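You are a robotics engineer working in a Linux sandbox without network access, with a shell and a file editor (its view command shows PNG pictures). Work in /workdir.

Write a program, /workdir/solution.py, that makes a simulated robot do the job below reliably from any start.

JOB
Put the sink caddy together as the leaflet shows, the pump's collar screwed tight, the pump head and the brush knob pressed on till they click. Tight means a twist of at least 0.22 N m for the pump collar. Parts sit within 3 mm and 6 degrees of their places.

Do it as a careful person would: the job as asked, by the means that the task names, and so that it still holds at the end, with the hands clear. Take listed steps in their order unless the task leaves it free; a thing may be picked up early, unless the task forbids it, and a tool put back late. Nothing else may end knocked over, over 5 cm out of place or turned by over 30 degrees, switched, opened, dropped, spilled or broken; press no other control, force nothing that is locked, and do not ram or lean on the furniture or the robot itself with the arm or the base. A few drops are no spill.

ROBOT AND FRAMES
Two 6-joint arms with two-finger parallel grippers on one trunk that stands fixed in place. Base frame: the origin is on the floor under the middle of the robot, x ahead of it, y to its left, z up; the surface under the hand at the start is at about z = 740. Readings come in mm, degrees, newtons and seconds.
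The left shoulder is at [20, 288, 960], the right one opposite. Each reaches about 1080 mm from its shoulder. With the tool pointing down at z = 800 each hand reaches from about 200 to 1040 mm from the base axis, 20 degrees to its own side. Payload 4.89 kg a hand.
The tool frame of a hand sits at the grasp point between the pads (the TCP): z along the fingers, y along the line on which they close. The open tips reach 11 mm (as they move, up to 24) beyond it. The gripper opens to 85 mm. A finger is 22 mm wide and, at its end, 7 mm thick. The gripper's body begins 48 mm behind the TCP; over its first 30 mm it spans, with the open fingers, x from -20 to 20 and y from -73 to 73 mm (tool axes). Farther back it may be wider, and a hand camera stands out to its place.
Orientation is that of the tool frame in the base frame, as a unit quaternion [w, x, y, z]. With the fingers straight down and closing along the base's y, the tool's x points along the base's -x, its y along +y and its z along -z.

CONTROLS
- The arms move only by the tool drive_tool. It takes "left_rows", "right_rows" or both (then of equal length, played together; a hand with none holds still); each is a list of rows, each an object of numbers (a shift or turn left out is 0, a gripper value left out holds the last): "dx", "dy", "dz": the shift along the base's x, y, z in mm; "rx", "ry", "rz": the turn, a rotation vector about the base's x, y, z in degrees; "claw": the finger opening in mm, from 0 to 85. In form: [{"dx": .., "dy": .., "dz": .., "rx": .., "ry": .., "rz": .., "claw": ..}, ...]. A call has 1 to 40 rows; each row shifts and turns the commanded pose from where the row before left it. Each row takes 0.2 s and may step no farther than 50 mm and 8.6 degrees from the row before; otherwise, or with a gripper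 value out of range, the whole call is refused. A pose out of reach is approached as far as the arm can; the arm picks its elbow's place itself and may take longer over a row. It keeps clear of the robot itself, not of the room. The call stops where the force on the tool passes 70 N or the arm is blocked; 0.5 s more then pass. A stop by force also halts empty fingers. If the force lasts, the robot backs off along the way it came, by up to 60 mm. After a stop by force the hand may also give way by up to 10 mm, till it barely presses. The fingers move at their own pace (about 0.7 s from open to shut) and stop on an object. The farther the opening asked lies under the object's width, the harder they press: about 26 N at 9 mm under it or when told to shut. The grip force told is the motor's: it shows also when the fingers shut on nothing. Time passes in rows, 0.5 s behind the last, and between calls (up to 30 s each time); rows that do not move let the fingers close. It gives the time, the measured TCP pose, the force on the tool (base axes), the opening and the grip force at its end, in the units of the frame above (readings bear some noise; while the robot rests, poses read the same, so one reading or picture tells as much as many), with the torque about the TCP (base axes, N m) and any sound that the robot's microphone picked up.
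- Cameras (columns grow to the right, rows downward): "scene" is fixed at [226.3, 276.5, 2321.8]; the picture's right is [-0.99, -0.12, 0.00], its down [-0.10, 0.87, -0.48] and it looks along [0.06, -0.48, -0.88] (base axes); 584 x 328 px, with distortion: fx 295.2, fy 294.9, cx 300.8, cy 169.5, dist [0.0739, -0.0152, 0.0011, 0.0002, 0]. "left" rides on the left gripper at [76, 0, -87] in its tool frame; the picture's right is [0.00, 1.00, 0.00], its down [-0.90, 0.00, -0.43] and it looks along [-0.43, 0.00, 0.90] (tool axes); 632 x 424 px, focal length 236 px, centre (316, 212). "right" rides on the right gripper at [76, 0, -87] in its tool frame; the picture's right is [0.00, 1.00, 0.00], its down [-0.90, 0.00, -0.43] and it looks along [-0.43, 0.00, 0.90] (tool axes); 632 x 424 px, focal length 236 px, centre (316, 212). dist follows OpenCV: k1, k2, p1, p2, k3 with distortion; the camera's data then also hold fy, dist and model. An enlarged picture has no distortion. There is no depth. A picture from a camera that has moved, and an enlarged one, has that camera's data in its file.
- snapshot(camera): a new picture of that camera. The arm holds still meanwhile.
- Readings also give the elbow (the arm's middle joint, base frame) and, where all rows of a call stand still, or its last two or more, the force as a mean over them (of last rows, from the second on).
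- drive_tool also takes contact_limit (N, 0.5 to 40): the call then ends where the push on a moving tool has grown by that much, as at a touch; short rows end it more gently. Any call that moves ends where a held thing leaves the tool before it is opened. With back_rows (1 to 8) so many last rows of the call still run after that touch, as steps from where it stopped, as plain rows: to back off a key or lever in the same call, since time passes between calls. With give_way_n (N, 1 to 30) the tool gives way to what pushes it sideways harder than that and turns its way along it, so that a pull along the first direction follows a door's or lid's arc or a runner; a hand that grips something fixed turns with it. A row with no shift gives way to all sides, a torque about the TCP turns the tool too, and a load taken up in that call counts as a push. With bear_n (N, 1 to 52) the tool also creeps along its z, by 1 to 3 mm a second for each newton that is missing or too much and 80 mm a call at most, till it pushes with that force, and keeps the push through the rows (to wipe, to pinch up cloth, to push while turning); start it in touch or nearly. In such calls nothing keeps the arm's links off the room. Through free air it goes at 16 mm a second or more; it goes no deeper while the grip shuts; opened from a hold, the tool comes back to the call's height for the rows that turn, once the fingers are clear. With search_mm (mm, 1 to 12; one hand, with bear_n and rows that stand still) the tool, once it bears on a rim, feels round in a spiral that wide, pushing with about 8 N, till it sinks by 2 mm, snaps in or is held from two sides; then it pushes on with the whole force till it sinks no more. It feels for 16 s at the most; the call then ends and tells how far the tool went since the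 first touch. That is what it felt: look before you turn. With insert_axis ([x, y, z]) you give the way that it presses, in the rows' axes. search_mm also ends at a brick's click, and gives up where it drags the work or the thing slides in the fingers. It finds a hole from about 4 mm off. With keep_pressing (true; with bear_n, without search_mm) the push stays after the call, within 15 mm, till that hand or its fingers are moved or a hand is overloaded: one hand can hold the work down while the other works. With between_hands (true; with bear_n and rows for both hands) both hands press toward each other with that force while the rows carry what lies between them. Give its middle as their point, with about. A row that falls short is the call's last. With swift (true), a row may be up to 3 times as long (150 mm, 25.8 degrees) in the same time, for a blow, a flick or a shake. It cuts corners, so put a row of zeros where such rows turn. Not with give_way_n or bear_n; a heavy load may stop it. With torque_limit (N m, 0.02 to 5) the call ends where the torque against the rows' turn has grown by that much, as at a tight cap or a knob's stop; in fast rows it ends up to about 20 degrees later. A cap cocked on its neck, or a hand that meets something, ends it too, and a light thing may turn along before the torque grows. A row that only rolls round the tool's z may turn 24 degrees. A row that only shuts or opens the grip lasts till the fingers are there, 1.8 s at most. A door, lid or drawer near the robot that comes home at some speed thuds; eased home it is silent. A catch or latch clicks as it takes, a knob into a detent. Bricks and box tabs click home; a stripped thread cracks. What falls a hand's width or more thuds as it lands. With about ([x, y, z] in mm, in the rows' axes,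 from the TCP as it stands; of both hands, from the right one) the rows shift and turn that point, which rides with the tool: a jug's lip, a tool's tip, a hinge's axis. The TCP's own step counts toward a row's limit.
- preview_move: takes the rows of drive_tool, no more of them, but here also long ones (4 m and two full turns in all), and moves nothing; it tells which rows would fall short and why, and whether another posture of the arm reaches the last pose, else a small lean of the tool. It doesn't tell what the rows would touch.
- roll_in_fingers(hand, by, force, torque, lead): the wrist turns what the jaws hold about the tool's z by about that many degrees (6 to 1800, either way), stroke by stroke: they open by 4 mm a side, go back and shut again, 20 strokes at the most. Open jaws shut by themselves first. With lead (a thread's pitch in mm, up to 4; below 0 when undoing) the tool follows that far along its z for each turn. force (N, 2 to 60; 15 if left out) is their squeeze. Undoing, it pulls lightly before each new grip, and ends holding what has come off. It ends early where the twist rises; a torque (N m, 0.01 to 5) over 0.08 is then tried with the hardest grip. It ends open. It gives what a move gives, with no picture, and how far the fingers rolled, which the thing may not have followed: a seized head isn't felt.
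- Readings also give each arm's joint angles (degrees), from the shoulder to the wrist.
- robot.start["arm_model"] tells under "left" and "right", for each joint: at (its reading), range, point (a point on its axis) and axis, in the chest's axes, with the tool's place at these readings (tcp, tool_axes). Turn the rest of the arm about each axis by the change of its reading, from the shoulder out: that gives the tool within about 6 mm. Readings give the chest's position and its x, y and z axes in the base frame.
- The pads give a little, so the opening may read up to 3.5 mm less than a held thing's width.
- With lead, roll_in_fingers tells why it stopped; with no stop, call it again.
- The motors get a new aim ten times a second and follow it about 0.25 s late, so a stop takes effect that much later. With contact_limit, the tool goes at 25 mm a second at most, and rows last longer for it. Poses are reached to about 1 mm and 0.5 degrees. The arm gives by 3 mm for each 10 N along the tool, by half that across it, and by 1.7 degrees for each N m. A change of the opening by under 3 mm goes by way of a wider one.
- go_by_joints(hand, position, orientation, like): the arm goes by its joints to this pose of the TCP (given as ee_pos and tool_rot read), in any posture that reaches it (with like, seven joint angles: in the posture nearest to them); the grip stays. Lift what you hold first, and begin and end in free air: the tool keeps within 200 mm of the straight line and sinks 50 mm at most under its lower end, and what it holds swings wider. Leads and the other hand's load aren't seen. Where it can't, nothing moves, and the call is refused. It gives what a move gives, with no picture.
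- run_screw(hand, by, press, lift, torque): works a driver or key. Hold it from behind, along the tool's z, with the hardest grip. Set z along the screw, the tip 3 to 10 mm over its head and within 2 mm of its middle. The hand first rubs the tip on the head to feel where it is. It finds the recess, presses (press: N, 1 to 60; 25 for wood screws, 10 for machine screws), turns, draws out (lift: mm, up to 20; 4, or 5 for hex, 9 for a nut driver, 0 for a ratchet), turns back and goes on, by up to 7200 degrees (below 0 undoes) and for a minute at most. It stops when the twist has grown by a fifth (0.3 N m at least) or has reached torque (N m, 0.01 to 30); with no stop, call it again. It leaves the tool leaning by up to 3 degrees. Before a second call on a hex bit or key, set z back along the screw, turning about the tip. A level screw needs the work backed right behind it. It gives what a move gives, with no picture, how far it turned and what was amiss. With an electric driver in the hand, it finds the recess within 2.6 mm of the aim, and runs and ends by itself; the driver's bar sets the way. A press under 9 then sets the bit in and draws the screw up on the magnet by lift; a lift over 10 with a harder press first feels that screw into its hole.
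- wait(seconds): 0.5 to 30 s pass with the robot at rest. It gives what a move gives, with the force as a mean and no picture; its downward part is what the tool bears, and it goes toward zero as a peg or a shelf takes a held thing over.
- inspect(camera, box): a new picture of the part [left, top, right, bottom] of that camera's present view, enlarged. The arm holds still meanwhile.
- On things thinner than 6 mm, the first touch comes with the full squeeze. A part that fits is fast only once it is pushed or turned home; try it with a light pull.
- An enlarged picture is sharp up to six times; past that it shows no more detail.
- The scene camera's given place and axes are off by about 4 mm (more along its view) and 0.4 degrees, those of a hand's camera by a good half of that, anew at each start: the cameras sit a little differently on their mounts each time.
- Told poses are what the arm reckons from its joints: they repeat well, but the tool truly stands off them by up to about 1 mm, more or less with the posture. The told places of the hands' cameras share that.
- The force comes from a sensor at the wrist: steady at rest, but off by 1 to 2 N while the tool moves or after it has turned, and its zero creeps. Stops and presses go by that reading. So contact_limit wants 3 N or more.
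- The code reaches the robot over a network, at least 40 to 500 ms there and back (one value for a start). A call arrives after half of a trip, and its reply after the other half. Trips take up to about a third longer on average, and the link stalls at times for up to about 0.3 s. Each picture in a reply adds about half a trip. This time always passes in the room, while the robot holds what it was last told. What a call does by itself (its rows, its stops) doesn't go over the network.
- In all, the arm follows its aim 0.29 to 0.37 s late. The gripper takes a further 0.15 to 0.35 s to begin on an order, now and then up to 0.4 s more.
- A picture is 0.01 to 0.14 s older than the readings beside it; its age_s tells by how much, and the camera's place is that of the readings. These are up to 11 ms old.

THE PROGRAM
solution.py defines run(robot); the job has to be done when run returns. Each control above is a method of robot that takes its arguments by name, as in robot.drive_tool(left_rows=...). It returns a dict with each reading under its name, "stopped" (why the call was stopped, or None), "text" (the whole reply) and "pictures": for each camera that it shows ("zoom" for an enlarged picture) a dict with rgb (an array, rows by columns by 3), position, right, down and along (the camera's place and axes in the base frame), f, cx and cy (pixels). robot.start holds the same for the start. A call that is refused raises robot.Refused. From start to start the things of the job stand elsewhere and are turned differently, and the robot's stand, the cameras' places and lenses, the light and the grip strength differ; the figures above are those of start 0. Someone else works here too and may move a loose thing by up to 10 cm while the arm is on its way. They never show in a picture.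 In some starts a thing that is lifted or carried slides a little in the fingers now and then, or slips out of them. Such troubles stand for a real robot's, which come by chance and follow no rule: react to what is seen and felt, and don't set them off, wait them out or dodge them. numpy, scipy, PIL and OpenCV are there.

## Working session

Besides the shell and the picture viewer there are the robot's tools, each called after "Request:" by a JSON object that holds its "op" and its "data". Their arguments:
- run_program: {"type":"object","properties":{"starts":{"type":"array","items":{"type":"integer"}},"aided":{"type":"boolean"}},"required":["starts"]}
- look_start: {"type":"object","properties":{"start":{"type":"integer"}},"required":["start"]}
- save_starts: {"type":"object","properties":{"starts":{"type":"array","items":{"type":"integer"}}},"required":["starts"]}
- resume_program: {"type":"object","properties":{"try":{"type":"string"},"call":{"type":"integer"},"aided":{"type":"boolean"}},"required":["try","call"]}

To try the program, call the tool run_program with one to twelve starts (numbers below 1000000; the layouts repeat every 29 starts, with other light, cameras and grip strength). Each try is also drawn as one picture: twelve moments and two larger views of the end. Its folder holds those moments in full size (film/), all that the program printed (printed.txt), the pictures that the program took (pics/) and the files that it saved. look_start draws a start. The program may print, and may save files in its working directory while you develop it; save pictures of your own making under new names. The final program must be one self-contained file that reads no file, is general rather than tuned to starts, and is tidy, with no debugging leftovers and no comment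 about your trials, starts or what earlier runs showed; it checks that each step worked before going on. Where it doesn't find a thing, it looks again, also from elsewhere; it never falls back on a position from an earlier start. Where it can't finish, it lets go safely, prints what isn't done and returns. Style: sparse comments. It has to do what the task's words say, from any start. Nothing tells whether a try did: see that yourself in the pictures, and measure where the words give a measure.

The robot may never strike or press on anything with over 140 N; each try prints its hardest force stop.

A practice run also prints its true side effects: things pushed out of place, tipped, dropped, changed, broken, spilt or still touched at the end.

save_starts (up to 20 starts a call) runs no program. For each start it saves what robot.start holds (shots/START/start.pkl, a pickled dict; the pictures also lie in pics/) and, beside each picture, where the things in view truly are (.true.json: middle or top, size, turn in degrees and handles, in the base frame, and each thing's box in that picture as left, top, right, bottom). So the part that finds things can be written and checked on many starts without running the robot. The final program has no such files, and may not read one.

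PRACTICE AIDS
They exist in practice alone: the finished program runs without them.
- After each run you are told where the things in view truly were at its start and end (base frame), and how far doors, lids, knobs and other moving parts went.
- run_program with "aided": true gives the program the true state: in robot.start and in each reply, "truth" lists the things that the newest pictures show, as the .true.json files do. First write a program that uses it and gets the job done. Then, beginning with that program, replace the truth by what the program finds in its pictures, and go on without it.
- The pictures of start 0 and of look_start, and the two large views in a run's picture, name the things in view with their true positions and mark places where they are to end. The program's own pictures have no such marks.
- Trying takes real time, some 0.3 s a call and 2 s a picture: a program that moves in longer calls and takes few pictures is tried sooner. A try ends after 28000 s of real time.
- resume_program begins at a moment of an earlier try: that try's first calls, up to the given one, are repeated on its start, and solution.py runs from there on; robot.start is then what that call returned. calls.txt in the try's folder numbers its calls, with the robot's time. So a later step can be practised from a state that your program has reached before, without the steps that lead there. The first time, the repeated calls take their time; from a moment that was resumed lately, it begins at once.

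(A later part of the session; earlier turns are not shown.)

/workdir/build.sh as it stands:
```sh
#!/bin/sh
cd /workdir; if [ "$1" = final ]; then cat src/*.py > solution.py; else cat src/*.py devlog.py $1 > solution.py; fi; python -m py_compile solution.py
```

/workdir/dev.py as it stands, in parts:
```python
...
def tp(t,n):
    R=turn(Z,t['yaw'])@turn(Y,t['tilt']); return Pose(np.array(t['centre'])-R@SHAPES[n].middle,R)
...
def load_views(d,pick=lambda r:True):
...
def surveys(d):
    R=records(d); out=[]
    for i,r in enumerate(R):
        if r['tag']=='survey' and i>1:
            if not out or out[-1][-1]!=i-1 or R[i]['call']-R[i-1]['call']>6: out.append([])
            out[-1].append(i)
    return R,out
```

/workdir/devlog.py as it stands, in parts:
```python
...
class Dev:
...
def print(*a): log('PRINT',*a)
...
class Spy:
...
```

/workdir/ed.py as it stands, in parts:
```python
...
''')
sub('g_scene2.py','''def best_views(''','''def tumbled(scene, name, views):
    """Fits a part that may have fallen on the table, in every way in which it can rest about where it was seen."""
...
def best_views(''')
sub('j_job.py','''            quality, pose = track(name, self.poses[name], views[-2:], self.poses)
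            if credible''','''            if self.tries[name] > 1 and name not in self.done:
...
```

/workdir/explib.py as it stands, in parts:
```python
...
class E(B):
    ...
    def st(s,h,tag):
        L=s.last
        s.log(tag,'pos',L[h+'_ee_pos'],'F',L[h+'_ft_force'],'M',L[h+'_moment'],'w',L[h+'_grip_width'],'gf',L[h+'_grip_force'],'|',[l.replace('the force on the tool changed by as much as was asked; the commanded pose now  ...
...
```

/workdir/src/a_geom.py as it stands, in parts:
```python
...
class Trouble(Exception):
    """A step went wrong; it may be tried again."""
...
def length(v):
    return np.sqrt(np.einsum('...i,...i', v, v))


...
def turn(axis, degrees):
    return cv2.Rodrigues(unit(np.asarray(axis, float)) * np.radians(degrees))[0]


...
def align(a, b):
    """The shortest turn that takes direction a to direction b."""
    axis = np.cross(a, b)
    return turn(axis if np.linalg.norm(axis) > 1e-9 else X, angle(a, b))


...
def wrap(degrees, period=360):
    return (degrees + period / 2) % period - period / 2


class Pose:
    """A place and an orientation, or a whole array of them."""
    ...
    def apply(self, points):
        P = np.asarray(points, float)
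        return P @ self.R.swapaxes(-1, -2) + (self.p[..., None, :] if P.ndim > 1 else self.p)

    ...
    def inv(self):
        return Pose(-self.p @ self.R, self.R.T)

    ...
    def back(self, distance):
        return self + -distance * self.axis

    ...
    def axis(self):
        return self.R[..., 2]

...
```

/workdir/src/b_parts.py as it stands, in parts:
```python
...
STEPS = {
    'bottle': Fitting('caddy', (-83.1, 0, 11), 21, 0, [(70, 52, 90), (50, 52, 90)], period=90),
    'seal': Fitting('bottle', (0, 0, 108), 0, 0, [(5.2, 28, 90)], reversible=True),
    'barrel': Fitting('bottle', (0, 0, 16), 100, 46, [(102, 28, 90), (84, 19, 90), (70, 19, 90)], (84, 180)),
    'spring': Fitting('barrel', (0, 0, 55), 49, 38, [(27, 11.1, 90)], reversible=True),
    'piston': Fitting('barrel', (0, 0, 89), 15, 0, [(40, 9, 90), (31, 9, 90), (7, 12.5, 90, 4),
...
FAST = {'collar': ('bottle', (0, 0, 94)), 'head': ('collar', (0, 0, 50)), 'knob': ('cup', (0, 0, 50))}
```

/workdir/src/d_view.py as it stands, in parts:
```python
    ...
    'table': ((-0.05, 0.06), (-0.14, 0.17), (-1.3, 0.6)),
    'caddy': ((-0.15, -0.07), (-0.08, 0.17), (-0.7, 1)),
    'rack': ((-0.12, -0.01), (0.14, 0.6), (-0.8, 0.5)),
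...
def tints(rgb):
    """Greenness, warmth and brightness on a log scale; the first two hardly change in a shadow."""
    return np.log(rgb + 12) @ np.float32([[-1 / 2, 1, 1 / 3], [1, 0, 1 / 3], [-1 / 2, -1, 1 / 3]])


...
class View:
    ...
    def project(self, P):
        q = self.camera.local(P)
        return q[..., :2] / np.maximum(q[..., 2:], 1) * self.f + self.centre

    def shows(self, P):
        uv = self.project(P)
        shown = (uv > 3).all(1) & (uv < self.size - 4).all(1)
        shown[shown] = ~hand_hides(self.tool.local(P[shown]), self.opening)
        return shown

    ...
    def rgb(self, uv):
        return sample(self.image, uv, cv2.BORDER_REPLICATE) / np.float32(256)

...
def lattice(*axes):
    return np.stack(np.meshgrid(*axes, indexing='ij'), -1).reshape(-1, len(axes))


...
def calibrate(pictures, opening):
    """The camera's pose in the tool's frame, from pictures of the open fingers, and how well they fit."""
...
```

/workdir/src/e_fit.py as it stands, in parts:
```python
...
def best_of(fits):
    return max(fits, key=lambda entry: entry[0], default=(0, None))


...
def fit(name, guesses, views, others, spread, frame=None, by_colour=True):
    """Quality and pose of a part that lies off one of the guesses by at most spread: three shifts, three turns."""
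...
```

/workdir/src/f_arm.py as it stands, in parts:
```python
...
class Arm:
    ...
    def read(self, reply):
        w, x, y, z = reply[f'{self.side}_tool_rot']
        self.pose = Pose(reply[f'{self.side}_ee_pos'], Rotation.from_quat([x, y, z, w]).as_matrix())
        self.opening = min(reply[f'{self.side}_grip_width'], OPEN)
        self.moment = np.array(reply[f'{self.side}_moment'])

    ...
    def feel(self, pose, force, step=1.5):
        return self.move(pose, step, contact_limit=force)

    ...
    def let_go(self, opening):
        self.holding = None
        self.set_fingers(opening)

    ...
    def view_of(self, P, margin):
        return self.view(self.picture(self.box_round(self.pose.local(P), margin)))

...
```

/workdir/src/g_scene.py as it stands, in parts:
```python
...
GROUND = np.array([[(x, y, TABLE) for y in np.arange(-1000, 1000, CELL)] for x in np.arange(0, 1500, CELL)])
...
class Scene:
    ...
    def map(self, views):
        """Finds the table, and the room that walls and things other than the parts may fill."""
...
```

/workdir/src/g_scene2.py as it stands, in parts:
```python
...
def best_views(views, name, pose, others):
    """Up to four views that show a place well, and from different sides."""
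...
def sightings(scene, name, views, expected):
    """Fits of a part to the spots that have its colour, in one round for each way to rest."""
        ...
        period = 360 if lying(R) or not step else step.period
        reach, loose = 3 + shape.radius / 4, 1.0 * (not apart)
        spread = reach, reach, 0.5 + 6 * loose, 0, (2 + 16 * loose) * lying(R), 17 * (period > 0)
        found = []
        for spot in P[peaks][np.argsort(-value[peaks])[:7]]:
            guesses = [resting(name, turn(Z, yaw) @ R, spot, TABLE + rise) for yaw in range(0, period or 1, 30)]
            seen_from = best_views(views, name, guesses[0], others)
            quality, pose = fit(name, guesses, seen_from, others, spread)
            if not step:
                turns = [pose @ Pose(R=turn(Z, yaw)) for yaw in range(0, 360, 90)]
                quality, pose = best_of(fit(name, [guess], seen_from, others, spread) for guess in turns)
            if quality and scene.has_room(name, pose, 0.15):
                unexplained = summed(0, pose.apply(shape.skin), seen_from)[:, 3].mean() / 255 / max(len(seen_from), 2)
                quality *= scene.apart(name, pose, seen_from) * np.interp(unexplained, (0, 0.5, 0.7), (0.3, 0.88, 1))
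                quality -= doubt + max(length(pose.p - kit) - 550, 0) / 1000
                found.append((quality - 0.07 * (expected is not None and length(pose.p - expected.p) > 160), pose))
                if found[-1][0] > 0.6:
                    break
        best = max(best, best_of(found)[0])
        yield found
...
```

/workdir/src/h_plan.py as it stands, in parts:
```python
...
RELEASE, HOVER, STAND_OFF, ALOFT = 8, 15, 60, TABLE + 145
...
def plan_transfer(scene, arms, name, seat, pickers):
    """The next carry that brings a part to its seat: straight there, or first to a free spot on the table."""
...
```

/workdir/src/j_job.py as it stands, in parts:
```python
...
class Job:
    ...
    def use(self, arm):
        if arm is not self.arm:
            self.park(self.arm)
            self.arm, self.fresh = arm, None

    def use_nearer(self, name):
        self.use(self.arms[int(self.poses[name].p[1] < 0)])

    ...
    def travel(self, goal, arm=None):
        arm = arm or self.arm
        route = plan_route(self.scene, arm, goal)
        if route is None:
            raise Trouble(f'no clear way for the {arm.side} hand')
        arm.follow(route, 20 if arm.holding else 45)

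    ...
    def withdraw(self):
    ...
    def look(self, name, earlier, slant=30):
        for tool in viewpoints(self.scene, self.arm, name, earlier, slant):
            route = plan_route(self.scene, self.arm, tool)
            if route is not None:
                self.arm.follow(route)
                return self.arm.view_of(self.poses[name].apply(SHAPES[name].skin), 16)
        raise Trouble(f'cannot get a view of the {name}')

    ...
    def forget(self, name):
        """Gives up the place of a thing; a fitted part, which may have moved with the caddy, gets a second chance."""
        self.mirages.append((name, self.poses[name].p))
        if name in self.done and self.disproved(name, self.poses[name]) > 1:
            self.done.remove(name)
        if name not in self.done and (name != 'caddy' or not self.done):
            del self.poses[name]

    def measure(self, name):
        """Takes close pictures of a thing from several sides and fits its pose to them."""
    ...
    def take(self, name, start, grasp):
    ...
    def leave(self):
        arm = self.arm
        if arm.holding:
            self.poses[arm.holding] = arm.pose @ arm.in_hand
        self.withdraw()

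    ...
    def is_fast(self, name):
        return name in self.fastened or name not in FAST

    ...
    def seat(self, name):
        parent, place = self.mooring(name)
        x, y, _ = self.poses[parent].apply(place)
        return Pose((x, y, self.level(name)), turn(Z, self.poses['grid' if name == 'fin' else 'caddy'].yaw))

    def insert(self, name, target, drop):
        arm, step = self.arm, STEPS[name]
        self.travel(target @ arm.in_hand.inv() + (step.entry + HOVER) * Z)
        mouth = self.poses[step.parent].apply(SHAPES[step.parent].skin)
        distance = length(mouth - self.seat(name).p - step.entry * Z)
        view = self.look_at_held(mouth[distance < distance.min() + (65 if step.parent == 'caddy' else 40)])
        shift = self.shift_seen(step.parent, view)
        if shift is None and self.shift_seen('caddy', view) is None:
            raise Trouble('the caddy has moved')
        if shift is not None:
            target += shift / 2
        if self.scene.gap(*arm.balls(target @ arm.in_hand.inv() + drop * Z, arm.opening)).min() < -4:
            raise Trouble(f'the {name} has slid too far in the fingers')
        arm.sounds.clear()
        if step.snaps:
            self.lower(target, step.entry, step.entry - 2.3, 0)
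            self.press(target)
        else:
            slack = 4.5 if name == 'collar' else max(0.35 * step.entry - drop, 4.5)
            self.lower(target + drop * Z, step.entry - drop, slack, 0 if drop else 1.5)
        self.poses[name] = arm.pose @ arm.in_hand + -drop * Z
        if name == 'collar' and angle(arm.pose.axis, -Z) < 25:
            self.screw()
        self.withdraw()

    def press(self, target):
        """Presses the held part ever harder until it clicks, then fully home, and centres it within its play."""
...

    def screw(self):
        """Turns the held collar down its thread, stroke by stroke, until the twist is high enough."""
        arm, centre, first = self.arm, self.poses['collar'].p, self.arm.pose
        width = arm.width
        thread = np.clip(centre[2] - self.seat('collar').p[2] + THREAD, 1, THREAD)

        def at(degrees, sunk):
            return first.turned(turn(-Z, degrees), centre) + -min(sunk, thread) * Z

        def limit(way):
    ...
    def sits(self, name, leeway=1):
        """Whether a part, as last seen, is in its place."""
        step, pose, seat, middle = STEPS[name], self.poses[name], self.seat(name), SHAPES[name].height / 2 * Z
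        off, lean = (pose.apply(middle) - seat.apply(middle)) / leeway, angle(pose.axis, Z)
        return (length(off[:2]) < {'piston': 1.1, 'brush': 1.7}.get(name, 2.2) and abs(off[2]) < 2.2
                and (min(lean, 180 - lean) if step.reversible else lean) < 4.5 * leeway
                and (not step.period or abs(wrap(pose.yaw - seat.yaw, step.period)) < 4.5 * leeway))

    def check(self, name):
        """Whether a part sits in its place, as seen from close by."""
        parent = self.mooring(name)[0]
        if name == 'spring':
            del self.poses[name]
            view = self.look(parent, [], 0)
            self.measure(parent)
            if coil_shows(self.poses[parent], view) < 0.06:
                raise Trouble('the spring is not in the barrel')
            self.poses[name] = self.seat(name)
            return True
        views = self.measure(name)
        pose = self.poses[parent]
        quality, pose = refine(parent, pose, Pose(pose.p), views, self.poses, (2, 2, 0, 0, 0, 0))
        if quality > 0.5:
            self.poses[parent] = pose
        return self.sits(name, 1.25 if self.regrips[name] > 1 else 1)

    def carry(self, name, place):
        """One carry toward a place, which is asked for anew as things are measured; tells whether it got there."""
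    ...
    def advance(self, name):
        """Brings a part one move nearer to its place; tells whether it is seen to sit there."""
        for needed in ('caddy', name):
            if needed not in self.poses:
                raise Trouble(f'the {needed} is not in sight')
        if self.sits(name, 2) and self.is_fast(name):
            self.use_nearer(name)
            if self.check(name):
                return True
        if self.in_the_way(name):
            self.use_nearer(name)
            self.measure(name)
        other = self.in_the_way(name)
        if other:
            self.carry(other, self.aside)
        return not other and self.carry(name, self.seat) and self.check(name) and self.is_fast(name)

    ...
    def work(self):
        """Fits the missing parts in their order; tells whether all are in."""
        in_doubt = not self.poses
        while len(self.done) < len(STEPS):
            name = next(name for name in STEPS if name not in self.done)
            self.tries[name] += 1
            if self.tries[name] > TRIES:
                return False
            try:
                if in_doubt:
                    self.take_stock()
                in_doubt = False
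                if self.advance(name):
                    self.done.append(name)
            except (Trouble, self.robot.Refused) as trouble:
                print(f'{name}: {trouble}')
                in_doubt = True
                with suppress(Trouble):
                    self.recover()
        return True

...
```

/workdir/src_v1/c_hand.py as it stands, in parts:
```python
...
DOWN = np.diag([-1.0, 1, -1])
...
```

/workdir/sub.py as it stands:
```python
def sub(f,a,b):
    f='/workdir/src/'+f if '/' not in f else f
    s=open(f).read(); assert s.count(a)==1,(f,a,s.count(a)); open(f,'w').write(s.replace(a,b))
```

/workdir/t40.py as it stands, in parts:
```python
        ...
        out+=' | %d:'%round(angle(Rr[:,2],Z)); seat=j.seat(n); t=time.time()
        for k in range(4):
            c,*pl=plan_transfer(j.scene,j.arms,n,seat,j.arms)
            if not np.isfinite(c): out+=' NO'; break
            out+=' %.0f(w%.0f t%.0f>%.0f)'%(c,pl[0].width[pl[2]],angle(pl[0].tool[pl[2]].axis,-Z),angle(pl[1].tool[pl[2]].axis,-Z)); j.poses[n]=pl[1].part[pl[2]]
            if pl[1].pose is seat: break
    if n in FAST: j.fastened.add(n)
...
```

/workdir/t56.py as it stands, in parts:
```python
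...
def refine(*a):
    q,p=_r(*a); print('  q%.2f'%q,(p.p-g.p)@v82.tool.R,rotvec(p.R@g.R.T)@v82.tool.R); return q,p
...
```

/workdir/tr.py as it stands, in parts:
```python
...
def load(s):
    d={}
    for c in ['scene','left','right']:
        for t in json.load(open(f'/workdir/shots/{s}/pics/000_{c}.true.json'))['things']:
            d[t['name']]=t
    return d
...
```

```bash
cd /workdir && export OMP_NUM_THREADS=1; python - <<'E'
from sub import sub
sub('g_scene2.py','''            if not step:
                turns = [pose @ Pose(R=turn(Z, yaw)) for yaw in range(0, 360, 90)]
                quality, pose = best_of(fit(name, [guess], seen_from, others, spread) for guess in turns)
''','''            if not step:
                turns = [[pose @ Pose(k * reach * X, turn(Z, yaw)) for k in range(-2, 3)] for yaw in range(0, 360, 90)]
                quality, pose = best_of(fit(name, guesses, seen_from, others, spread) for guesses in turns)
''')
sub('j_job.py','''        if self.sits(name, 2) and self.is_fast(name):
''','''        if not self.done and not self.fresh:
            self.use_nearer('caddy')
            self.measure('caddy')
        if self.sits(name, 2) and self.is_fast(name):
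''')
sub('j_job.py','''        raise Trouble(f'cannot get a view''','''        self.mirages.append((name, self.poses[name].p))
        raise Trouble(f'cannot get a view''')
sub('j_job.py',"                if in_doubt:\n","                if in_doubt or self.tries[name] % 6 == 0:\n")
E
cat > t57.py <<'E'
# caddy and rack on the first survey of each run
exec(open('dev.py').read())
D=[d for d in sorted(glob.glob('runs/0[2-5]*'))[::-1] if os.path.exists(d+'/views.pkl')]
def records(d):
    f=open(d+'/views.pkl','rb'); out=[]
    try:
        for _ in range(32): out.append(pickle.load(f))
    except Exception: pass
    return out
for d in D:
    R,S=surveys(d)
    if not S: continue
    ids=S[0][:28]; V=[v for v in load_views(d,lambda r:r['id'] in ids) if v.f<600]; T=R[ids[-1]]['truth']
    sc=Scene(); sc.map(V); out=d[5:]
    for n in ('caddy','rack'):
        q,p=best_of(next(sightings(sc,n,V,None))); sc.poses[n]=p
        if n in T: out+=' %s q%.2f e%.0f y%.0f'%(n,q,length((p.p-T[n]['centre'])[:2]),abs(wrap(p.yaw-T[n]['yaw'])))
    t=tp(T['caddy'],'caddy'); P=t.apply(lattice(range(-110,111,10),(-38,38),31.4))
    c=np.array([np.median(tints(v.rgb(v.project(P[v.shows(P)])))-v.table_tint,0) for v in best_views(V,'caddy',t,{})])
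    print(out,c.min(0),c.max(0),flush=True)
E
nohup python t57.py > t57.txt 2>&1 &
cat > xexp.py <<'E'

def experiment(robot):
    robot=Spy(robot); st=dict(robot.start); st['pictures']={s:robot.snapshot(camera=s)['pictures'][s] for s in ('left','right')}; robot.start=st
    j=Job(robot); arm=j.arm; arm.calibrate(); arm.view_of(np.array([[731,-39,860.]]),80)
    j.scene.inland=np.full(GROUND.shape[:2],300.); j.scene.field=np.full(GROUND.shape[:2]+(50,),300,np.float32)
    j.poses['caddy']=Pose((739,44,740),turn(Z,84))
    for n in ('bottle','seal','barrel','spring','piston','collar','head'):
        if n in FAST: j.fastened.add(n)
        j.poses[n]=j.seat(n); j.done.append(n)
    j.poses['head']=j.poses['head']+2.5*X
    def tell(w):
        robot.snapshot(camera='left'); builtins.print(w,*['%s %s t%s|'%(n,np.int32(Dev.truth[n]['centre']),Dev.truth[n]['tilt']) for n in ('collar','spring','piston','head') if n in Dev.fresh])
    def look():
        v=[j.look('head',[])]; v.append(j.look('head',v)); q,p=fit('head',[j.poses['head']],v,j.poses,(4,4,2,7,7,5)); j.poses['head']=p
        qc,pc=refine('collar',j.poses['collar'],Pose(j.poses['collar'].p),v,j.poses,(2,2,0,0,0,0))
        builtins.print('  seen q%.2f'%q,p.p-pc.p,'lean',np.degrees(p.axis[:2])); tell('  free')
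    def grab():
        t=j.seat('head'); c,s,g,k=plan_transfer(j.scene,[arm],'head',t,[arm]); j.take('head',s,k); return t
    def to(t,dx=0,dz=0,lean=0,yaw=0,force=6,step=1.5):
        r=arm.feel(Pose(t.p+(dx,0,dz),turn(Y,lean)@turn(Z,yaw)@t.R)@arm.in_hand.inv(),force,step); builtins.print('   to',dx,dz,lean,yaw,r,(arm.pose@arm.in_hand).p-t.p,arm.force)
    look()
    for way in WAYS:
        builtins.print('WAY',way); t=grab(); t=Pose((*t.p[:2],(arm.pose@arm.in_hand).p[2]),t.R)
        if way=='old': j.press(t)
        if way=='back': to(t,0,1); to(t,-1.2,1,-1); to(t,-1.2,0,-1)
        if way=='far': to(t,0,1); to(t,-2.5,1,-3); to(t,-2.5,-3,-3); to(t,-2.5,1,-3); to(t,-1,1,-.5); to(t,-1,0,-.5)
        if way=='drag':
            for _ in range(2): to(t,-1,1); to(t,-1,-3); to(t,1.2,-3); to(t,1.2,1)
            to(t,-1,1); to(t,-1,0)
        if way=='twist': to(t,0,1); to(t,0,-3); to(t,0,-3,0,90); to(t,0,1,0,90); to(t,0,1); to(t,0,0)
        tell('  held'); arm.let_go(arm.opening+RELEASE); tell('  open'); j.poses['head']=t; j.withdraw(); look()
run=experiment
E
echo "WAYS=['old','back','old']" > xw.py; ./build.sh "xexp.py xw.py"; sleep 45; cat t57.txt
```

```text
054_start362 caddy q0.95 e0 y1 rack q0.81 e1 y0 [-0.1  -0.02  0.35] [-0.1  -0.01  0.41]
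054_start359 caddy q0.91 e1 y0 rack q0.77 e1 y0 [-0.1  -0.16  0.17] [-0.09 -0.09  0.44]
052_start2137 caddy q0.93 e1 y0 rack q0.77 e1 y0 [-0.12  0.02  0.31] [-0.11  0.03  0.47]
052_start2114 caddy q0.86 e2 y0 rack q0.75 e2 y0 [-0.1   0.    0.22] [-0.08  0.03  0.43]
052_start2110 caddy q0.91 e1 y0 rack q0.78 e1 y0 [-0.11  0.02  0.4 ] [-0.11  0.05  0.55]
052_start2106 caddy q0.73 e1 y1 rack q0.61 e1 y0 [-0.11 -0.12  0.26] [-0.09 -0.04  0.42]
052_start2056 caddy q0.90 e1 y0 rack q0.74 e1 y0 [-0.12  0.02  0.34] [-0.1   0.04  0.45]
```

Request:
{"op": "resume_program", "data": {"try": "053_start362", "call": 328, "aided": true}}

```text
start 362: the program crashed; ended at 808 s after 9 calls; force stops 1, the hardest at 84 N; side effects: none; picture: runs/055_start362/film.png
truly, at the start (base frame, mm): sink caddy middle [739.0, 44.0, 756.0], turned 84.0 degrees; drain grid middle [697.0, -155.0, 756.0], turned -50.0 degrees; sponge fin middle [741.0, 275.0, 799.0], turned -76.0 degrees; brush cup middle [877.0, -213.0, 758.0], turned -150.0 degrees; brush head middle [848.0, -59.0, 769.0], turned -92.0 degrees; soap bottle middle [784.0, 458.0, 794.0], turned -48.0 degrees; neck seal middle [626.0, 186.0, 744.0], turned 105.0 degrees; pump barrel middle [807.0, 292.0, 814.0], turned -76.0 degrees; pump spring middle [874.0, 299.0, 757.0], turned 6.0 degrees; pump piston middle [661.0, 51.0, 765.0], turned 128.0 degrees; brush knob middle [841.0, 29.0, 763.0], turned 163.0 degrees; pump collar middle [924.0, 90.0, 754.0], turned 159.0 degrees; pump head middle [646.0, 405.0, 751.0], turned 3.0 degrees; parts rack middle [772.0, 309.0, 770.0], turned -76.0 degrees; cracked seal middle [700.0, 570.0, 745.0], turned -90.0 degrees
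truly, at the end (base frame, mm): sink caddy middle [739.0, 44.0, 756.0], turned 84.0 degrees; drain grid middle [697.0, -155.0, 756.0], turned -50.0 degrees; sponge fin middle [741.0, 275.0, 799.0], turned -76.0 degrees; brush cup middle [877.0, -213.0, 758.0], turned -150.0 degrees; brush head middle [848.0, -59.0, 769.0], turned -92.0 degrees; soap bottle middle [731.0, -39.0, 805.0], turned -97.0 degrees; pump piston middle [732.0, -39.0, 881.0], turned 105.0 degrees; brush knob middle [841.0, 29.0, 763.0], turned 163.0 degrees; pump collar middle [731.0, -39.0, 859.0], turned -171.0 degrees; pump head middle [747.0, -40.0, 906.0], turned 85.0 degrees; leaflet middle [1130.0, 39.0, 873.0], turned -85.0 degrees; parts rack middle [772.0, 309.0, 770.0], turned -76.0 degrees
Traceback (most recent call last):
  File "solution.py", line 1956, in experiment
    look()
    ~~~~^^
  File "solution.py", line 1949, in look
    v=[j.look('head',[])]; v.append(j.look('head',v)); q,p=fit('head',[j.poses['head']],v,j.poses,(4,4,2,7,7,5)); j.poses['head']=p
                                    ~~~~~~^^^^^^^^^^
  File "solution.py", line 1884, in g
    r=f(*a,**k)
  File "solution.py", line 1465, in look
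    self.arm.follow(route)
    ~~~~~~~~~~~~~~~^^^^^^^
  File "solution.py", line 1884, in g
    r=f(*a,**k)
  File "solution.py", line 783, in follow
    touched = self.drive(rows + [{}, {}], **options)
  File "solution.py", line 771, in drive
    raise Trouble(stopped)
<run_path>.Trouble: stopped in row 4 (left hand): the force on the tool passed its limit at 84 N (the readings are from after the stop) (hand on the other arm); the commanded pose is now the measured one
```

```bash
cd /workdir; wc -l t57.txt; awk '{q=substr($3,2)+0; e=substr($4,2)+0; y=substr($5,2)+0; r=substr($7,2)+0; re=substr($8,2)+0; ry=substr($9,2)+0; if(q<0.7||e>3||y>2||($6=="rack"&&(r<0.6||re>3||ry>2))) print}' t57.txt; python - <<'E'
import re,numpy as np
A=np.array([[float(x) for b in re.findall(r'\[(.*?)\]',l) for x in b.split()] for l in open('t57.txt') if l.count('[')==2]); print(np.nanpercentile(A,[0,2,10,50,90,98,100],axis=0).round(3))
E
```

```text
128 t57.txt
041_start325 caddy q0.89 e1 y0 rack q0.57 e1 y0 [-0.14 -0.09  0.31] [-0.12 -0.08  0.47]
028_start151 caddy q0.92 e1 y0 rack q0.49 e2 y0 [-0.13 -0.16  0.32] [-0.1  -0.05  0.48]
[[-0.14  -0.19   0.17  -0.12  -0.1    0.37 ]
 [-0.13  -0.149  0.215 -0.12  -0.085  0.41 ]
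 [-0.13  -0.083  0.26  -0.113 -0.02   0.43 ]
 [-0.12   0.02   0.325 -0.11   0.04   0.49 ]
 [-0.11   0.04   0.39  -0.08   0.05   0.553]
 [-0.095  0.04   0.43  -0.075  0.06   0.589]
 [-0.09   0.05   0.48  -0.06   0.06   0.62 ]]
```

```bash
cd /workdir && export OMP_NUM_THREADS=1; python - <<'E'
from sub import sub
sub('d_view.py',"'caddy': ((-0.15, -0.07), (-0.08, 0.17)","'caddy': ((-0.15, -0.07), (-0.15, 0.17)")
s=open('xexp.py').read()
s=s.replace("arm=j.arm; arm.calibrate(); arm.view_of(np.array([[731,-39,860.]]),80)","arm=j.arm; builtins.print([a.pose.p for a in j.arms])")
s=s.replace("    look()\n    for way","    j.arm=j.arms[1]; j.use(arm); j.travel(Pose((650,110,1045),turn(Y,-16)@DOWN)); arm.calibrate(); arm.table_tint=None; arm.table_tint=arm.view_of(np.array([[731,-39,800.]]),120).table_tint; look()\n    for way")
open('xexp.py','w').write(s)
E
nohup python t57.py > t57.txt 2>&1 &
./build.sh "xexp.py xw.py"
```

```text
(no output)
```

Request:
{"op": "resume_program", "data": {"try": "053_start362", "call": 328, "aided": true}}

```text
start 362: the program ran to its end; ended at 925 s after 79 calls; force stops 0; side effects: none; picture: runs/056_start362/film.png
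truly, at the start (base frame, mm): sink caddy middle [739.0, 44.0, 756.0], turned 84.0 degrees; drain grid middle [697.0, -155.0, 756.0], turned -50.0 degrees; sponge fin middle [741.0, 275.0, 799.0], turned -76.0 degrees; brush cup middle [877.0, -213.0, 758.0], turned -150.0 degrees; brush head middle [848.0, -59.0, 769.0], turned -92.0 degrees; soap bottle middle [784.0, 458.0, 794.0], turned -48.0 degrees; neck seal middle [626.0, 186.0, 744.0], turned 105.0 degrees; pump barrel middle [807.0, 292.0, 814.0], turned -76.0 degrees; pump spring middle [874.0, 299.0, 757.0], turned 6.0 degrees; pump piston middle [661.0, 51.0, 765.0], turned 128.0 degrees; brush knob middle [841.0, 29.0, 763.0], turned 163.0 degrees; pump collar middle [924.0, 90.0, 754.0], turned 159.0 degrees; pump head middle [646.0, 405.0, 751.0], turned 3.0 degrees; parts rack middle [772.0, 309.0, 770.0], turned -76.0 degrees; cracked seal middle [700.0, 570.0, 745.0], turned -90.0 degrees
truly, at the end (base frame, mm): sink caddy middle [739.0, 44.0, 756.0], turned 84.0 degrees; drain grid middle [697.0, -155.0, 756.0], turned -50.0 degrees; sponge fin middle [741.0, 275.0, 799.0], turned -76.0 degrees; brush cup middle [877.0, -213.0, 758.0], turned -150.0 degrees; brush head middle [848.0, -59.0, 769.0], turned -92.0 degrees; soap bottle middle [730.0, -40.0, 805.0], turned -96.0 degrees; pump piston middle [732.0, -40.0, 881.0], turned 105.0 degrees; brush knob middle [841.0, 29.0, 763.0], turned 163.0 degrees; pump collar middle [730.0, -40.0, 859.0], turned -169.0 degrees; pump head middle [747.0, -41.0, 905.0], turned 84.0 degrees; leaflet middle [1130.0, 39.0, 873.0], turned -85.0 degrees; parts rack middle [772.0, 309.0, 770.0], turned -76.0 degrees
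[array([ 390.2,  441.4, 1058.8]), array([783.6, -49.5, 978.7])]
  seen q0.73 [ 2.2  0.1 51.6] lean [ 4.  -1.5]
  free collar [731 -39 859] t0| piston [732 -39 881] t4| head [747 -40 906] t4|
WAY old
  held collar [731 -39 859] t0| piston [731 -39 881] t1| head [744 -40 906] t0|
  open collar [731 -39 859] t0| piston [732 -39 881] t4| head [747 -40 905] t4|
  seen q0.76 [ 2.1  0.1 51.6] lean [ 4.1 -0.6]
  free collar [731 -39 859] t0| piston [732 -39 881] t4| head [747 -40 905] t4|
WAY back
   to 0 1 0 0 False [0.  0.2 1.3] [ 0.1 -0.2 -0.7]
   to -1.2 1 -1 0 False [-1.6 -0.2  1. ] [ 0.1 -0.2  0.5]
   to -1.2 0 -1 0 False [-0.7  0.1  0. ] [ 0.5 -1.1 -0.3]
  held collar [730 -40 859] t0| piston [730 -39 881] t1| head [743 -40 907] t1|
  open collar [730 -40 859] t0| piston [731 -40 881] t2| head [745 -41 906] t2|
  seen q0.77 [ 1.1 -0.1 51.6] lean [ 2.1 -0.3]
  free collar [730 -40 859] t0| piston [731 -40 881] t2| head [745 -41 906] t2|
WAY old
  held collar [730 -40 859] t0| piston [730 -39 881] t1| head [743 -41 906] t0|
  open collar [730 -40 859] t0| piston [732 -40 881] t4| head [747 -41 905] t4|
  seen q0.77 [ 2.3 -0.1 51.5] lean [ 4.1 -0.5]
  free collar [730 -40 859] t0| piston [732 -40 881] t4| head [747 -41 905] t4|
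```

```bash
cd /workdir && python - <<'E'
s=open('xexp.py').read()
s=s.replace("j.withdraw(); look()","j.withdraw(); robot.wait(seconds=20); look()")
open('xexp.py','w').write(s)
E
echo "WAYS=['back','drag','old','twist','old']" > xw.py; ./build.sh "xexp.py xw.py"
```

```text
(no output)
```

Request:
{"op": "resume_program", "data": {"try": "053_start362", "call": 328, "aided": true}}

```text
start 362: the program ran to its end; ended at 1113 s after 136 calls; force stops 0; side effects: none; picture: runs/057_start362/film.png
truly, at the start (base frame, mm): sink caddy middle [739.0, 44.0, 756.0], turned 84.0 degrees; drain grid middle [697.0, -155.0, 756.0], turned -50.0 degrees; sponge fin middle [741.0, 275.0, 799.0], turned -76.0 degrees; brush cup middle [877.0, -213.0, 758.0], turned -150.0 degrees; brush head middle [848.0, -59.0, 769.0], turned -92.0 degrees; soap bottle middle [784.0, 458.0, 794.0], turned -48.0 degrees; neck seal middle [626.0, 186.0, 744.0], turned 105.0 degrees; pump barrel middle [807.0, 292.0, 814.0], turned -76.0 degrees; pump spring middle [874.0, 299.0, 757.0], turned 6.0 degrees; pump piston middle [661.0, 51.0, 765.0], turned 128.0 degrees; brush knob middle [841.0, 29.0, 763.0], turned 163.0 degrees; pump collar middle [924.0, 90.0, 754.0], turned 159.0 degrees; pump head middle [646.0, 405.0, 751.0], turned 3.0 degrees; parts rack middle [772.0, 309.0, 770.0], turned -76.0 degrees; cracked seal middle [700.0, 570.0, 745.0], turned -90.0 degrees
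truly, at the end (base frame, mm): sink caddy middle [739.0, 44.0, 756.0], turned 84.0 degrees; drain grid middle [697.0, -155.0, 756.0], turned -50.0 degrees; sponge fin middle [741.0, 275.0, 799.0], turned -76.0 degrees; brush cup middle [877.0, -213.0, 758.0], turned -150.0 degrees; brush head middle [848.0, -59.0, 769.0], turned -92.0 degrees; soap bottle middle [730.0, -39.0, 805.0], turned -96.0 degrees; pump piston middle [732.0, -39.0, 881.0], turned 104.0 degrees; brush knob middle [841.0, 29.0, 763.0], turned 163.0 degrees; pump collar middle [730.0, -39.0, 859.0], turned -169.0 degrees; pump head middle [747.0, -41.0, 905.0], turned 84.0 degrees; leaflet middle [1130.0, 39.0, 873.0], turned -85.0 degrees; parts rack middle [772.0, 309.0, 770.0], turned -76.0 degrees
 0 False [0.  0.6 0.5] [ 0.7 -0.3 -0.7]
   to -1.2 1 -1 0 False [-1.5 -0.3  0.8] [-0.5  0.4 -0.5]
   to -1.2 0 -1 0 False [-0.3 -0.2  0.1] [-0.5  0.   0.7]
  held collar [731 -40 859] t0| piston [731 -40 881] t1| head [744 -41 907] t1|
  open collar [730 -40 859] t0| piston [731 -40 881] t0| head [744 -42 906] t1|
  seen q0.77 [ 0.5 -0.5 51.1] lean [ 0.3 -0.1]
  free collar [730 -40 859] t0| piston [731 -40 881] t0| head [744 -42 906] t1|
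WAY drag
   to -1 1 0 0 False [-0.4  0.   0.9] [0.2 0.1 0. ]
   to -1 -3 0 0 False [-0.7 -0.4 -0.5] [-0.3 -0.8  3.6]
   to 1.2 -3 0 0 True [ 0.9  0.2 -0.3] [-0.3  0.3  2.4]
   to 1.2 1 0 0 False [ 0.9  0.2 -0.1] [ 0.1 -0.3  0.2]
   to -1 1 0 0 False [ 0.1 -0.2  0.9] [ 0.2 -0.1  0. ]
   to -1 -3 0 0 False [-1.1 -0.6 -0.4] [ 1.3 -0.4  3.8]
   to 1.2 -3 0 0 True [ 0.1 -0.1 -0.3] [-0.1  0.   1.3]
   to 1.2 1 0 0 False [ 1.   0.2 -0.1] [-1.  -0.4  0. ]
   to -1 1 0 0 False [-0.9 -0.3  1.4] [ 0.4  0.  -0.8]
   to -1 0 0 0 False [-1.  -0.2  0.2] [ 0.1 -0.5  0.8]
  held collar [730 -39 859] t0| piston [729 -39 881] t0| head [743 -41 906] t1|
  open collar [730 -40 859] t0| piston [732 -39 881] t5| head [747 -41 905] t5|
  seen q0.73 [ 2.7  0.1 51.6] lean [ 4.5 -0.6]
  free collar [730 -40 859] t0| piston [732 -39 881] t5| head [747 -41 905] t5|
WAY old
  held collar [730 -40 859] t0| piston [730 -39 881] t1| head [743 -41 906] t0|
  open collar [730 -40 859] t0| piston [732 -40 881] t5| head [747 -41 905] t5|
  seen q0.76 [ 2.6 -0.2 51.5] lean [ 4.8 -0.9]
  free collar [730 -40 859] t0| piston [732 -40 881] t5| head [747 -41 905] t5|
WAY twist
   to 0 1 0 0 False [-0.5  0.7  1. ] [ 0.  -0.7  0. ]
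   to 0 -3 0 0 False [ 0.  -0.5 -0.4] [0.3 0.4 4.4]
   to 0 -3 0 90 True [ 0.7 -0.3 -0.4] [ 1.8 -2.1  1.4]
   to 0 1 0 90 False [0.2 0.3 0.3] [ 2.  -0.8  0. ]
   to 0 1 0 0 False [ 0.  -0.6  1.8] [-3.4  3.3 -0.6]
   to 0 0 0 0 False [-0.2  0.1  0.3] [-0.6  0.3  0.3]
  held collar [730 -39 859] t0| piston [730 -39 881] t0| head [743 -40 907] t0|
  open collar [730 -39 859] t0| piston [732 -39 881] t4| head [747 -41 905] t4|
  seen q0.76 [ 2.4 -0.3 51.5] lean [ 4.2 -0.8]
  free collar [730 -39 859] t0| piston [732 -39 881] t4| head [747 -41 905] t4|
WAY old
  held collar [730 -39 859] t0| piston [730 -39 881] t0| head [743 -40 906] t0|
  open collar [730 -39 859] t0| piston [732 -39 881] t5| head [747 -41 905] t5|
  seen q0.77 [ 2.5 -0.4 51.5] lean [ 4.5 -0.2]
  free collar [730 -39 859] t0| piston [732 -39 881] t5| head [747 -41 905] t5|
```

```bash
cd /workdir && export OMP_NUM_THREADS=1; python - <<'E'
from sub import sub
sub('j_job.py','''    def screw(self):
''','''    def counter_lean(self, seat):
        """Lifts the held head a little and sets it down just past upright, so that it does not tip back."""
        past = (seat.p - self.origin.p) * [0.5, 0.5, 0]
        tool = Pose(self.origin.p + 3 * past, align(Z, 60 * Z + past) @ seat.R) @ self.arm.in_hand.inv()
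        for pose in (self.arm.pose + Z, tool + Z, tool):
            self.arm.feel(pose, 6)

    def screw(self):
''')
sub('j_job.py','''            self.press(target)
            self.leave()
''','''            self.press(target)
            if name == 'head':
                self.counter_lean(target)
            self.leave()
''')
sub('j_job.py','''        return self.sits(name, 1.25 if self.regrips[name] > 1 else 1)
''','''        put_off = STEPS[name].snaps and self.regrips[name] > 2 and 'fin' not in self.done
        return self.sits(name, 2.5 if put_off else 1.25 if self.regrips[name] > 1 else 1)
''')
s=open('xexp.py').read()
s=s[:s.index("    for way in WAYS")]+'''    for k in range(4):
        if k: t=grab(); j.press(t); j.leave(); tell('old')
        j.tries['head']=2; j.regrips['head']=0; j.carry('head',j.seat); r=j.check('head'); tell('new %s'%r)
run=experiment
'''
open('xexp2.py','w').write(s)
E
grep -n "def align" -A8 src/a_geom.py; ./build.sh xexp2.py; wc -l t57.txt; awk '{q=substr($3,2)+0; e=substr($4,2)+0; y=substr($5,2)+0; r=substr($7,2)+0; re=substr($8,2)+0; ry=substr($9,2)+0; if(q<0.7||e>3||y>2||($6=="rack"&&(r<0.6||re>3||ry>2))) print}' t57.txt; nohup python t24.py a 052 054 044 039 037 > t24.txt 2>&1 &
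```

```text
43:def align(a, b):
44-    """The shortest turn that takes direction a to direction b."""
45-    axis = np.cross(a, b)
46-    return turn(axis if np.linalg.norm(axis) > 1e-9 else X, angle(a, b))
47-
48-
49-def heading(v):
50-    return np.degrees(np.arctan2(v[1], v[0]))
51-
7 t57.txt
Traceback (most recent call last):
  File "/workdir/t57.py", line 14, in <module>
    sc=Scene(); sc.map(V); out=d[5:]
                ~~~~~~^^^
  File "/workdir/src/g_scene.py", line 57, in map
    raise Trouble('no table in sight')
Trouble: no table in sight
```

Request:
{"op": "resume_program", "data": {"try": "053_start362", "call": 328, "aided": true}}

```text
start 362: the program ran to its end; ended at 1073 s after 160 calls; force stops 0; side effects: none; picture: runs/058_start362/film.png
truly, at the start (base frame, mm): sink caddy middle [739.0, 44.0, 756.0], turned 84.0 degrees; drain grid middle [697.0, -155.0, 756.0], turned -50.0 degrees; sponge fin middle [741.0, 275.0, 799.0], turned -76.0 degrees; brush cup middle [877.0, -213.0, 758.0], turned -150.0 degrees; brush head middle [848.0, -59.0, 769.0], turned -92.0 degrees; soap bottle middle [784.0, 458.0, 794.0], turned -48.0 degrees; neck seal middle [626.0, 186.0, 744.0], turned 105.0 degrees; pump barrel middle [807.0, 292.0, 814.0], turned -76.0 degrees; pump spring middle [874.0, 299.0, 757.0], turned 6.0 degrees; pump piston middle [661.0, 51.0, 765.0], turned 128.0 degrees; brush knob middle [841.0, 29.0, 763.0], turned 163.0 degrees; pump collar middle [924.0, 90.0, 754.0], turned 159.0 degrees; pump head middle [646.0, 405.0, 751.0], turned 3.0 degrees; parts rack middle [772.0, 309.0, 770.0], turned -76.0 degrees; cracked seal middle [700.0, 570.0, 745.0], turned -90.0 degrees
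truly, at the end (base frame, mm): sink caddy middle [739.0, 44.0, 756.0], turned 84.0 degrees; drain grid middle [697.0, -155.0, 756.0], turned -50.0 degrees; sponge fin middle [741.0, 275.0, 799.0], turned -76.0 degrees; brush cup middle [877.0, -213.0, 758.0], turned -150.0 degrees; brush head middle [848.0, -59.0, 769.0], turned -92.0 degrees; soap bottle middle [731.0, -40.0, 805.0], turned -96.0 degrees; pump piston middle [732.0, -40.0, 881.0], turned 104.0 degrees; brush knob middle [841.0, 29.0, 763.0], turned 163.0 degrees; pump collar middle [731.0, -40.0, 859.0], turned -169.0 degrees; pump head middle [746.0, -41.0, 906.0], turned 84.0 degrees; leaflet middle [1130.0, 39.0, 873.0], turned -85.0 degrees; parts rack middle [772.0, 309.0, 770.0], turned -76.0 degrees
[array([ 390.2,  441.4, 1058.8]), array([783.6, -49.5, 978.7])]
  seen q0.76 [ 2.3 -0.  51.8] lean [ 4.4 -1.2]
  free collar [731 -39 859] t0| piston [732 -39 881] t4| head [747 -40 906] t4|
new False collar [731 -39 859] t0| piston [732 -39 881] t4| head [747 -41 905] t5|
old collar [731 -39 859] t0| piston [732 -39 881] t4| head [748 -40 905] t5|
new False collar [731 -39 859] t0| piston [732 -39 881] t3| head [747 -41 906] t3|
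old collar [731 -39 859] t0| piston [733 -39 881] t5| head [748 -41 905] t5|
new False collar [731 -40 859] t0| piston [732 -40 881] t3| head [747 -42 906] t3|
old collar [731 -40 859] t0| piston [732 -40 881] t4| head [747 -41 905] t4|
new True collar [731 -40 859] t0| piston [732 -40 881] t2| head [746 -41 906] t2|
```

```bash
cd /workdir; cat t24.txt | tr '\n' '|'; wc -l t57.txt; awk '{q=substr($3,2)+0; e=substr($4,2)+0; y=substr($5,2)+0; r=substr($7,2)+0; re=substr($8,2)+0; ry=substr($9,2)+0; if(q<0.7||e>3||y>2||($6=="rack"&&(r<0.6||re>3||ry>2))) print}' t57.txt; grep "tumbled\|check\|feel" runs/058*/log.txt | cut -c1-130 | head -50
```

```text
228 20s|231 126s spring q0.49 e2|232 13s|233 17s|235 20s|237 13s|239 18s|240 21s|243 16s|254 48s collar q0.51 e2|277 13s|278 13s|279 23s|280 15s|7 t57.txt
Traceback (most recent call last):
  File "/workdir/t57.py", line 14, in <module>
    sc=Scene(); sc.map(V); out=d[5:]
                ~~~~~~^^^
  File "/workdir/src/g_scene.py", line 57, in map
    raise Trouble('no table in sight')
Trouble: no table in sight
24/844   feel 14 True left [ 0.4 -0.4 15.1] F [-0.7 -0.8  2.5] foot 156.1
26/847   feel 6 False left [-0.5  0.4  0.2] F [0.  0.4 0.8] foot 156.6
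27/848   feel 6 False left [ 0.   0.1 -1. ] F [ 0.4 -0.2  0.5] foot 156.6
28/850   feel 6 False left [ 0.6 -0.4  0.4] F [ 0.1  0.5 -0.9] foot 158.3
29/852   feel 6 False left [0.4 0.6 0.4] F [-0.3  0.5  0.7] foot 157.3
37/863  check head BAD [ 2.4 -0.7  1.2]
46/881   feel 14 True left [ 0.8  0.2 14.8] F [-1.   0.4  2.3] foot 155.8
48/884   feel 6 False left [-0.  -0.2 -0.1] F [0.4 0.  2.4] foot 155.9
65/914   feel 14 True left [ 0.5 -0.9 14.8] F [-0.9 -0.1  2.6] foot 155.8
67/917   feel 6 False left [-0.5  0.3 -0.1] F [ 0.3  0.4 -0.3] foot 156.4
68/918   feel 6 False left [ 0.  0. -1.] F [-0.1  0.3  0.4] foot 156.4
69/920   feel 6 False left [ 0.5 -0.4 -0. ] F [-0.4  0.2  0.3] foot 157.7
70/921   feel 6 False left [-0.2 -0.6  0.2] F [ 0.1  0.4 -0.3] foot 156.8
78/933  check head BAD [1.7 0.1 1.5]
87/952   feel 14 True left [-0.1  0.  14.5] F [ 1.2 -0.4  2.6] foot 155.5
89/955   feel 6 False left [-0.1  0.6 -0.1] F [0.2 0.  0.5] foot 156.0
105/984   feel 14 True left [-0.1  0.1 14.2] F [-0.3 -0.6  2.4] foot 155.2
107/987   feel 6 False left [-0.8  0.  -0.1] F [-0.6  0.3 -0.4] foot 155.8
108/988   feel 6 False left [ 0.   0.1 -1.1] F [-0.1 -0.1  0.3] foot 155.7
109/990   feel 6 False left [ 0.8 -0.2  0.1] F [ 0.3 -0.7 -1.2] foot 157.7
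110/991   feel 6 False left [-0.5  0.   0.3] F [0.2 0.3 0.1] foot 156.9
118/1002  check head BAD [ 1.9 -0.6  0.9]
127/1020   feel 14 True left [ 0.9 -0.2 14.3] F [0.1 0.1 2.6] foot 155.3
129/1024   feel 6 False left [ 0.2 -0.6 -0.3] F [-0.1 -0.1  1.1] foot 155.7
146/1054   feel 14 True left [ 0.3 -0.7 15. ] F [0.4 0.1 2.1] foot 156.0
148/1057   feel 6 False left [-1.2  0.2  0.2] F [-0.3 -0.4  0.5] foot 156.6
149/1058   feel 6 False left [-0.1  0.  -0.3] F [-0.3 -0.3 -0.2] foot 157.3
150/1059   feel 6 False left [ 0.7  0.3 -0.4] F [ 0.1  0.6 -0.4] foot 157.3
151/1061   feel 6 False left [ 0.1 -0.8  0.2] F [-0.1 -0.1  0.3] foot 156.9
159/1072  check head OK [ 1.2 -0.1  1.5]
```

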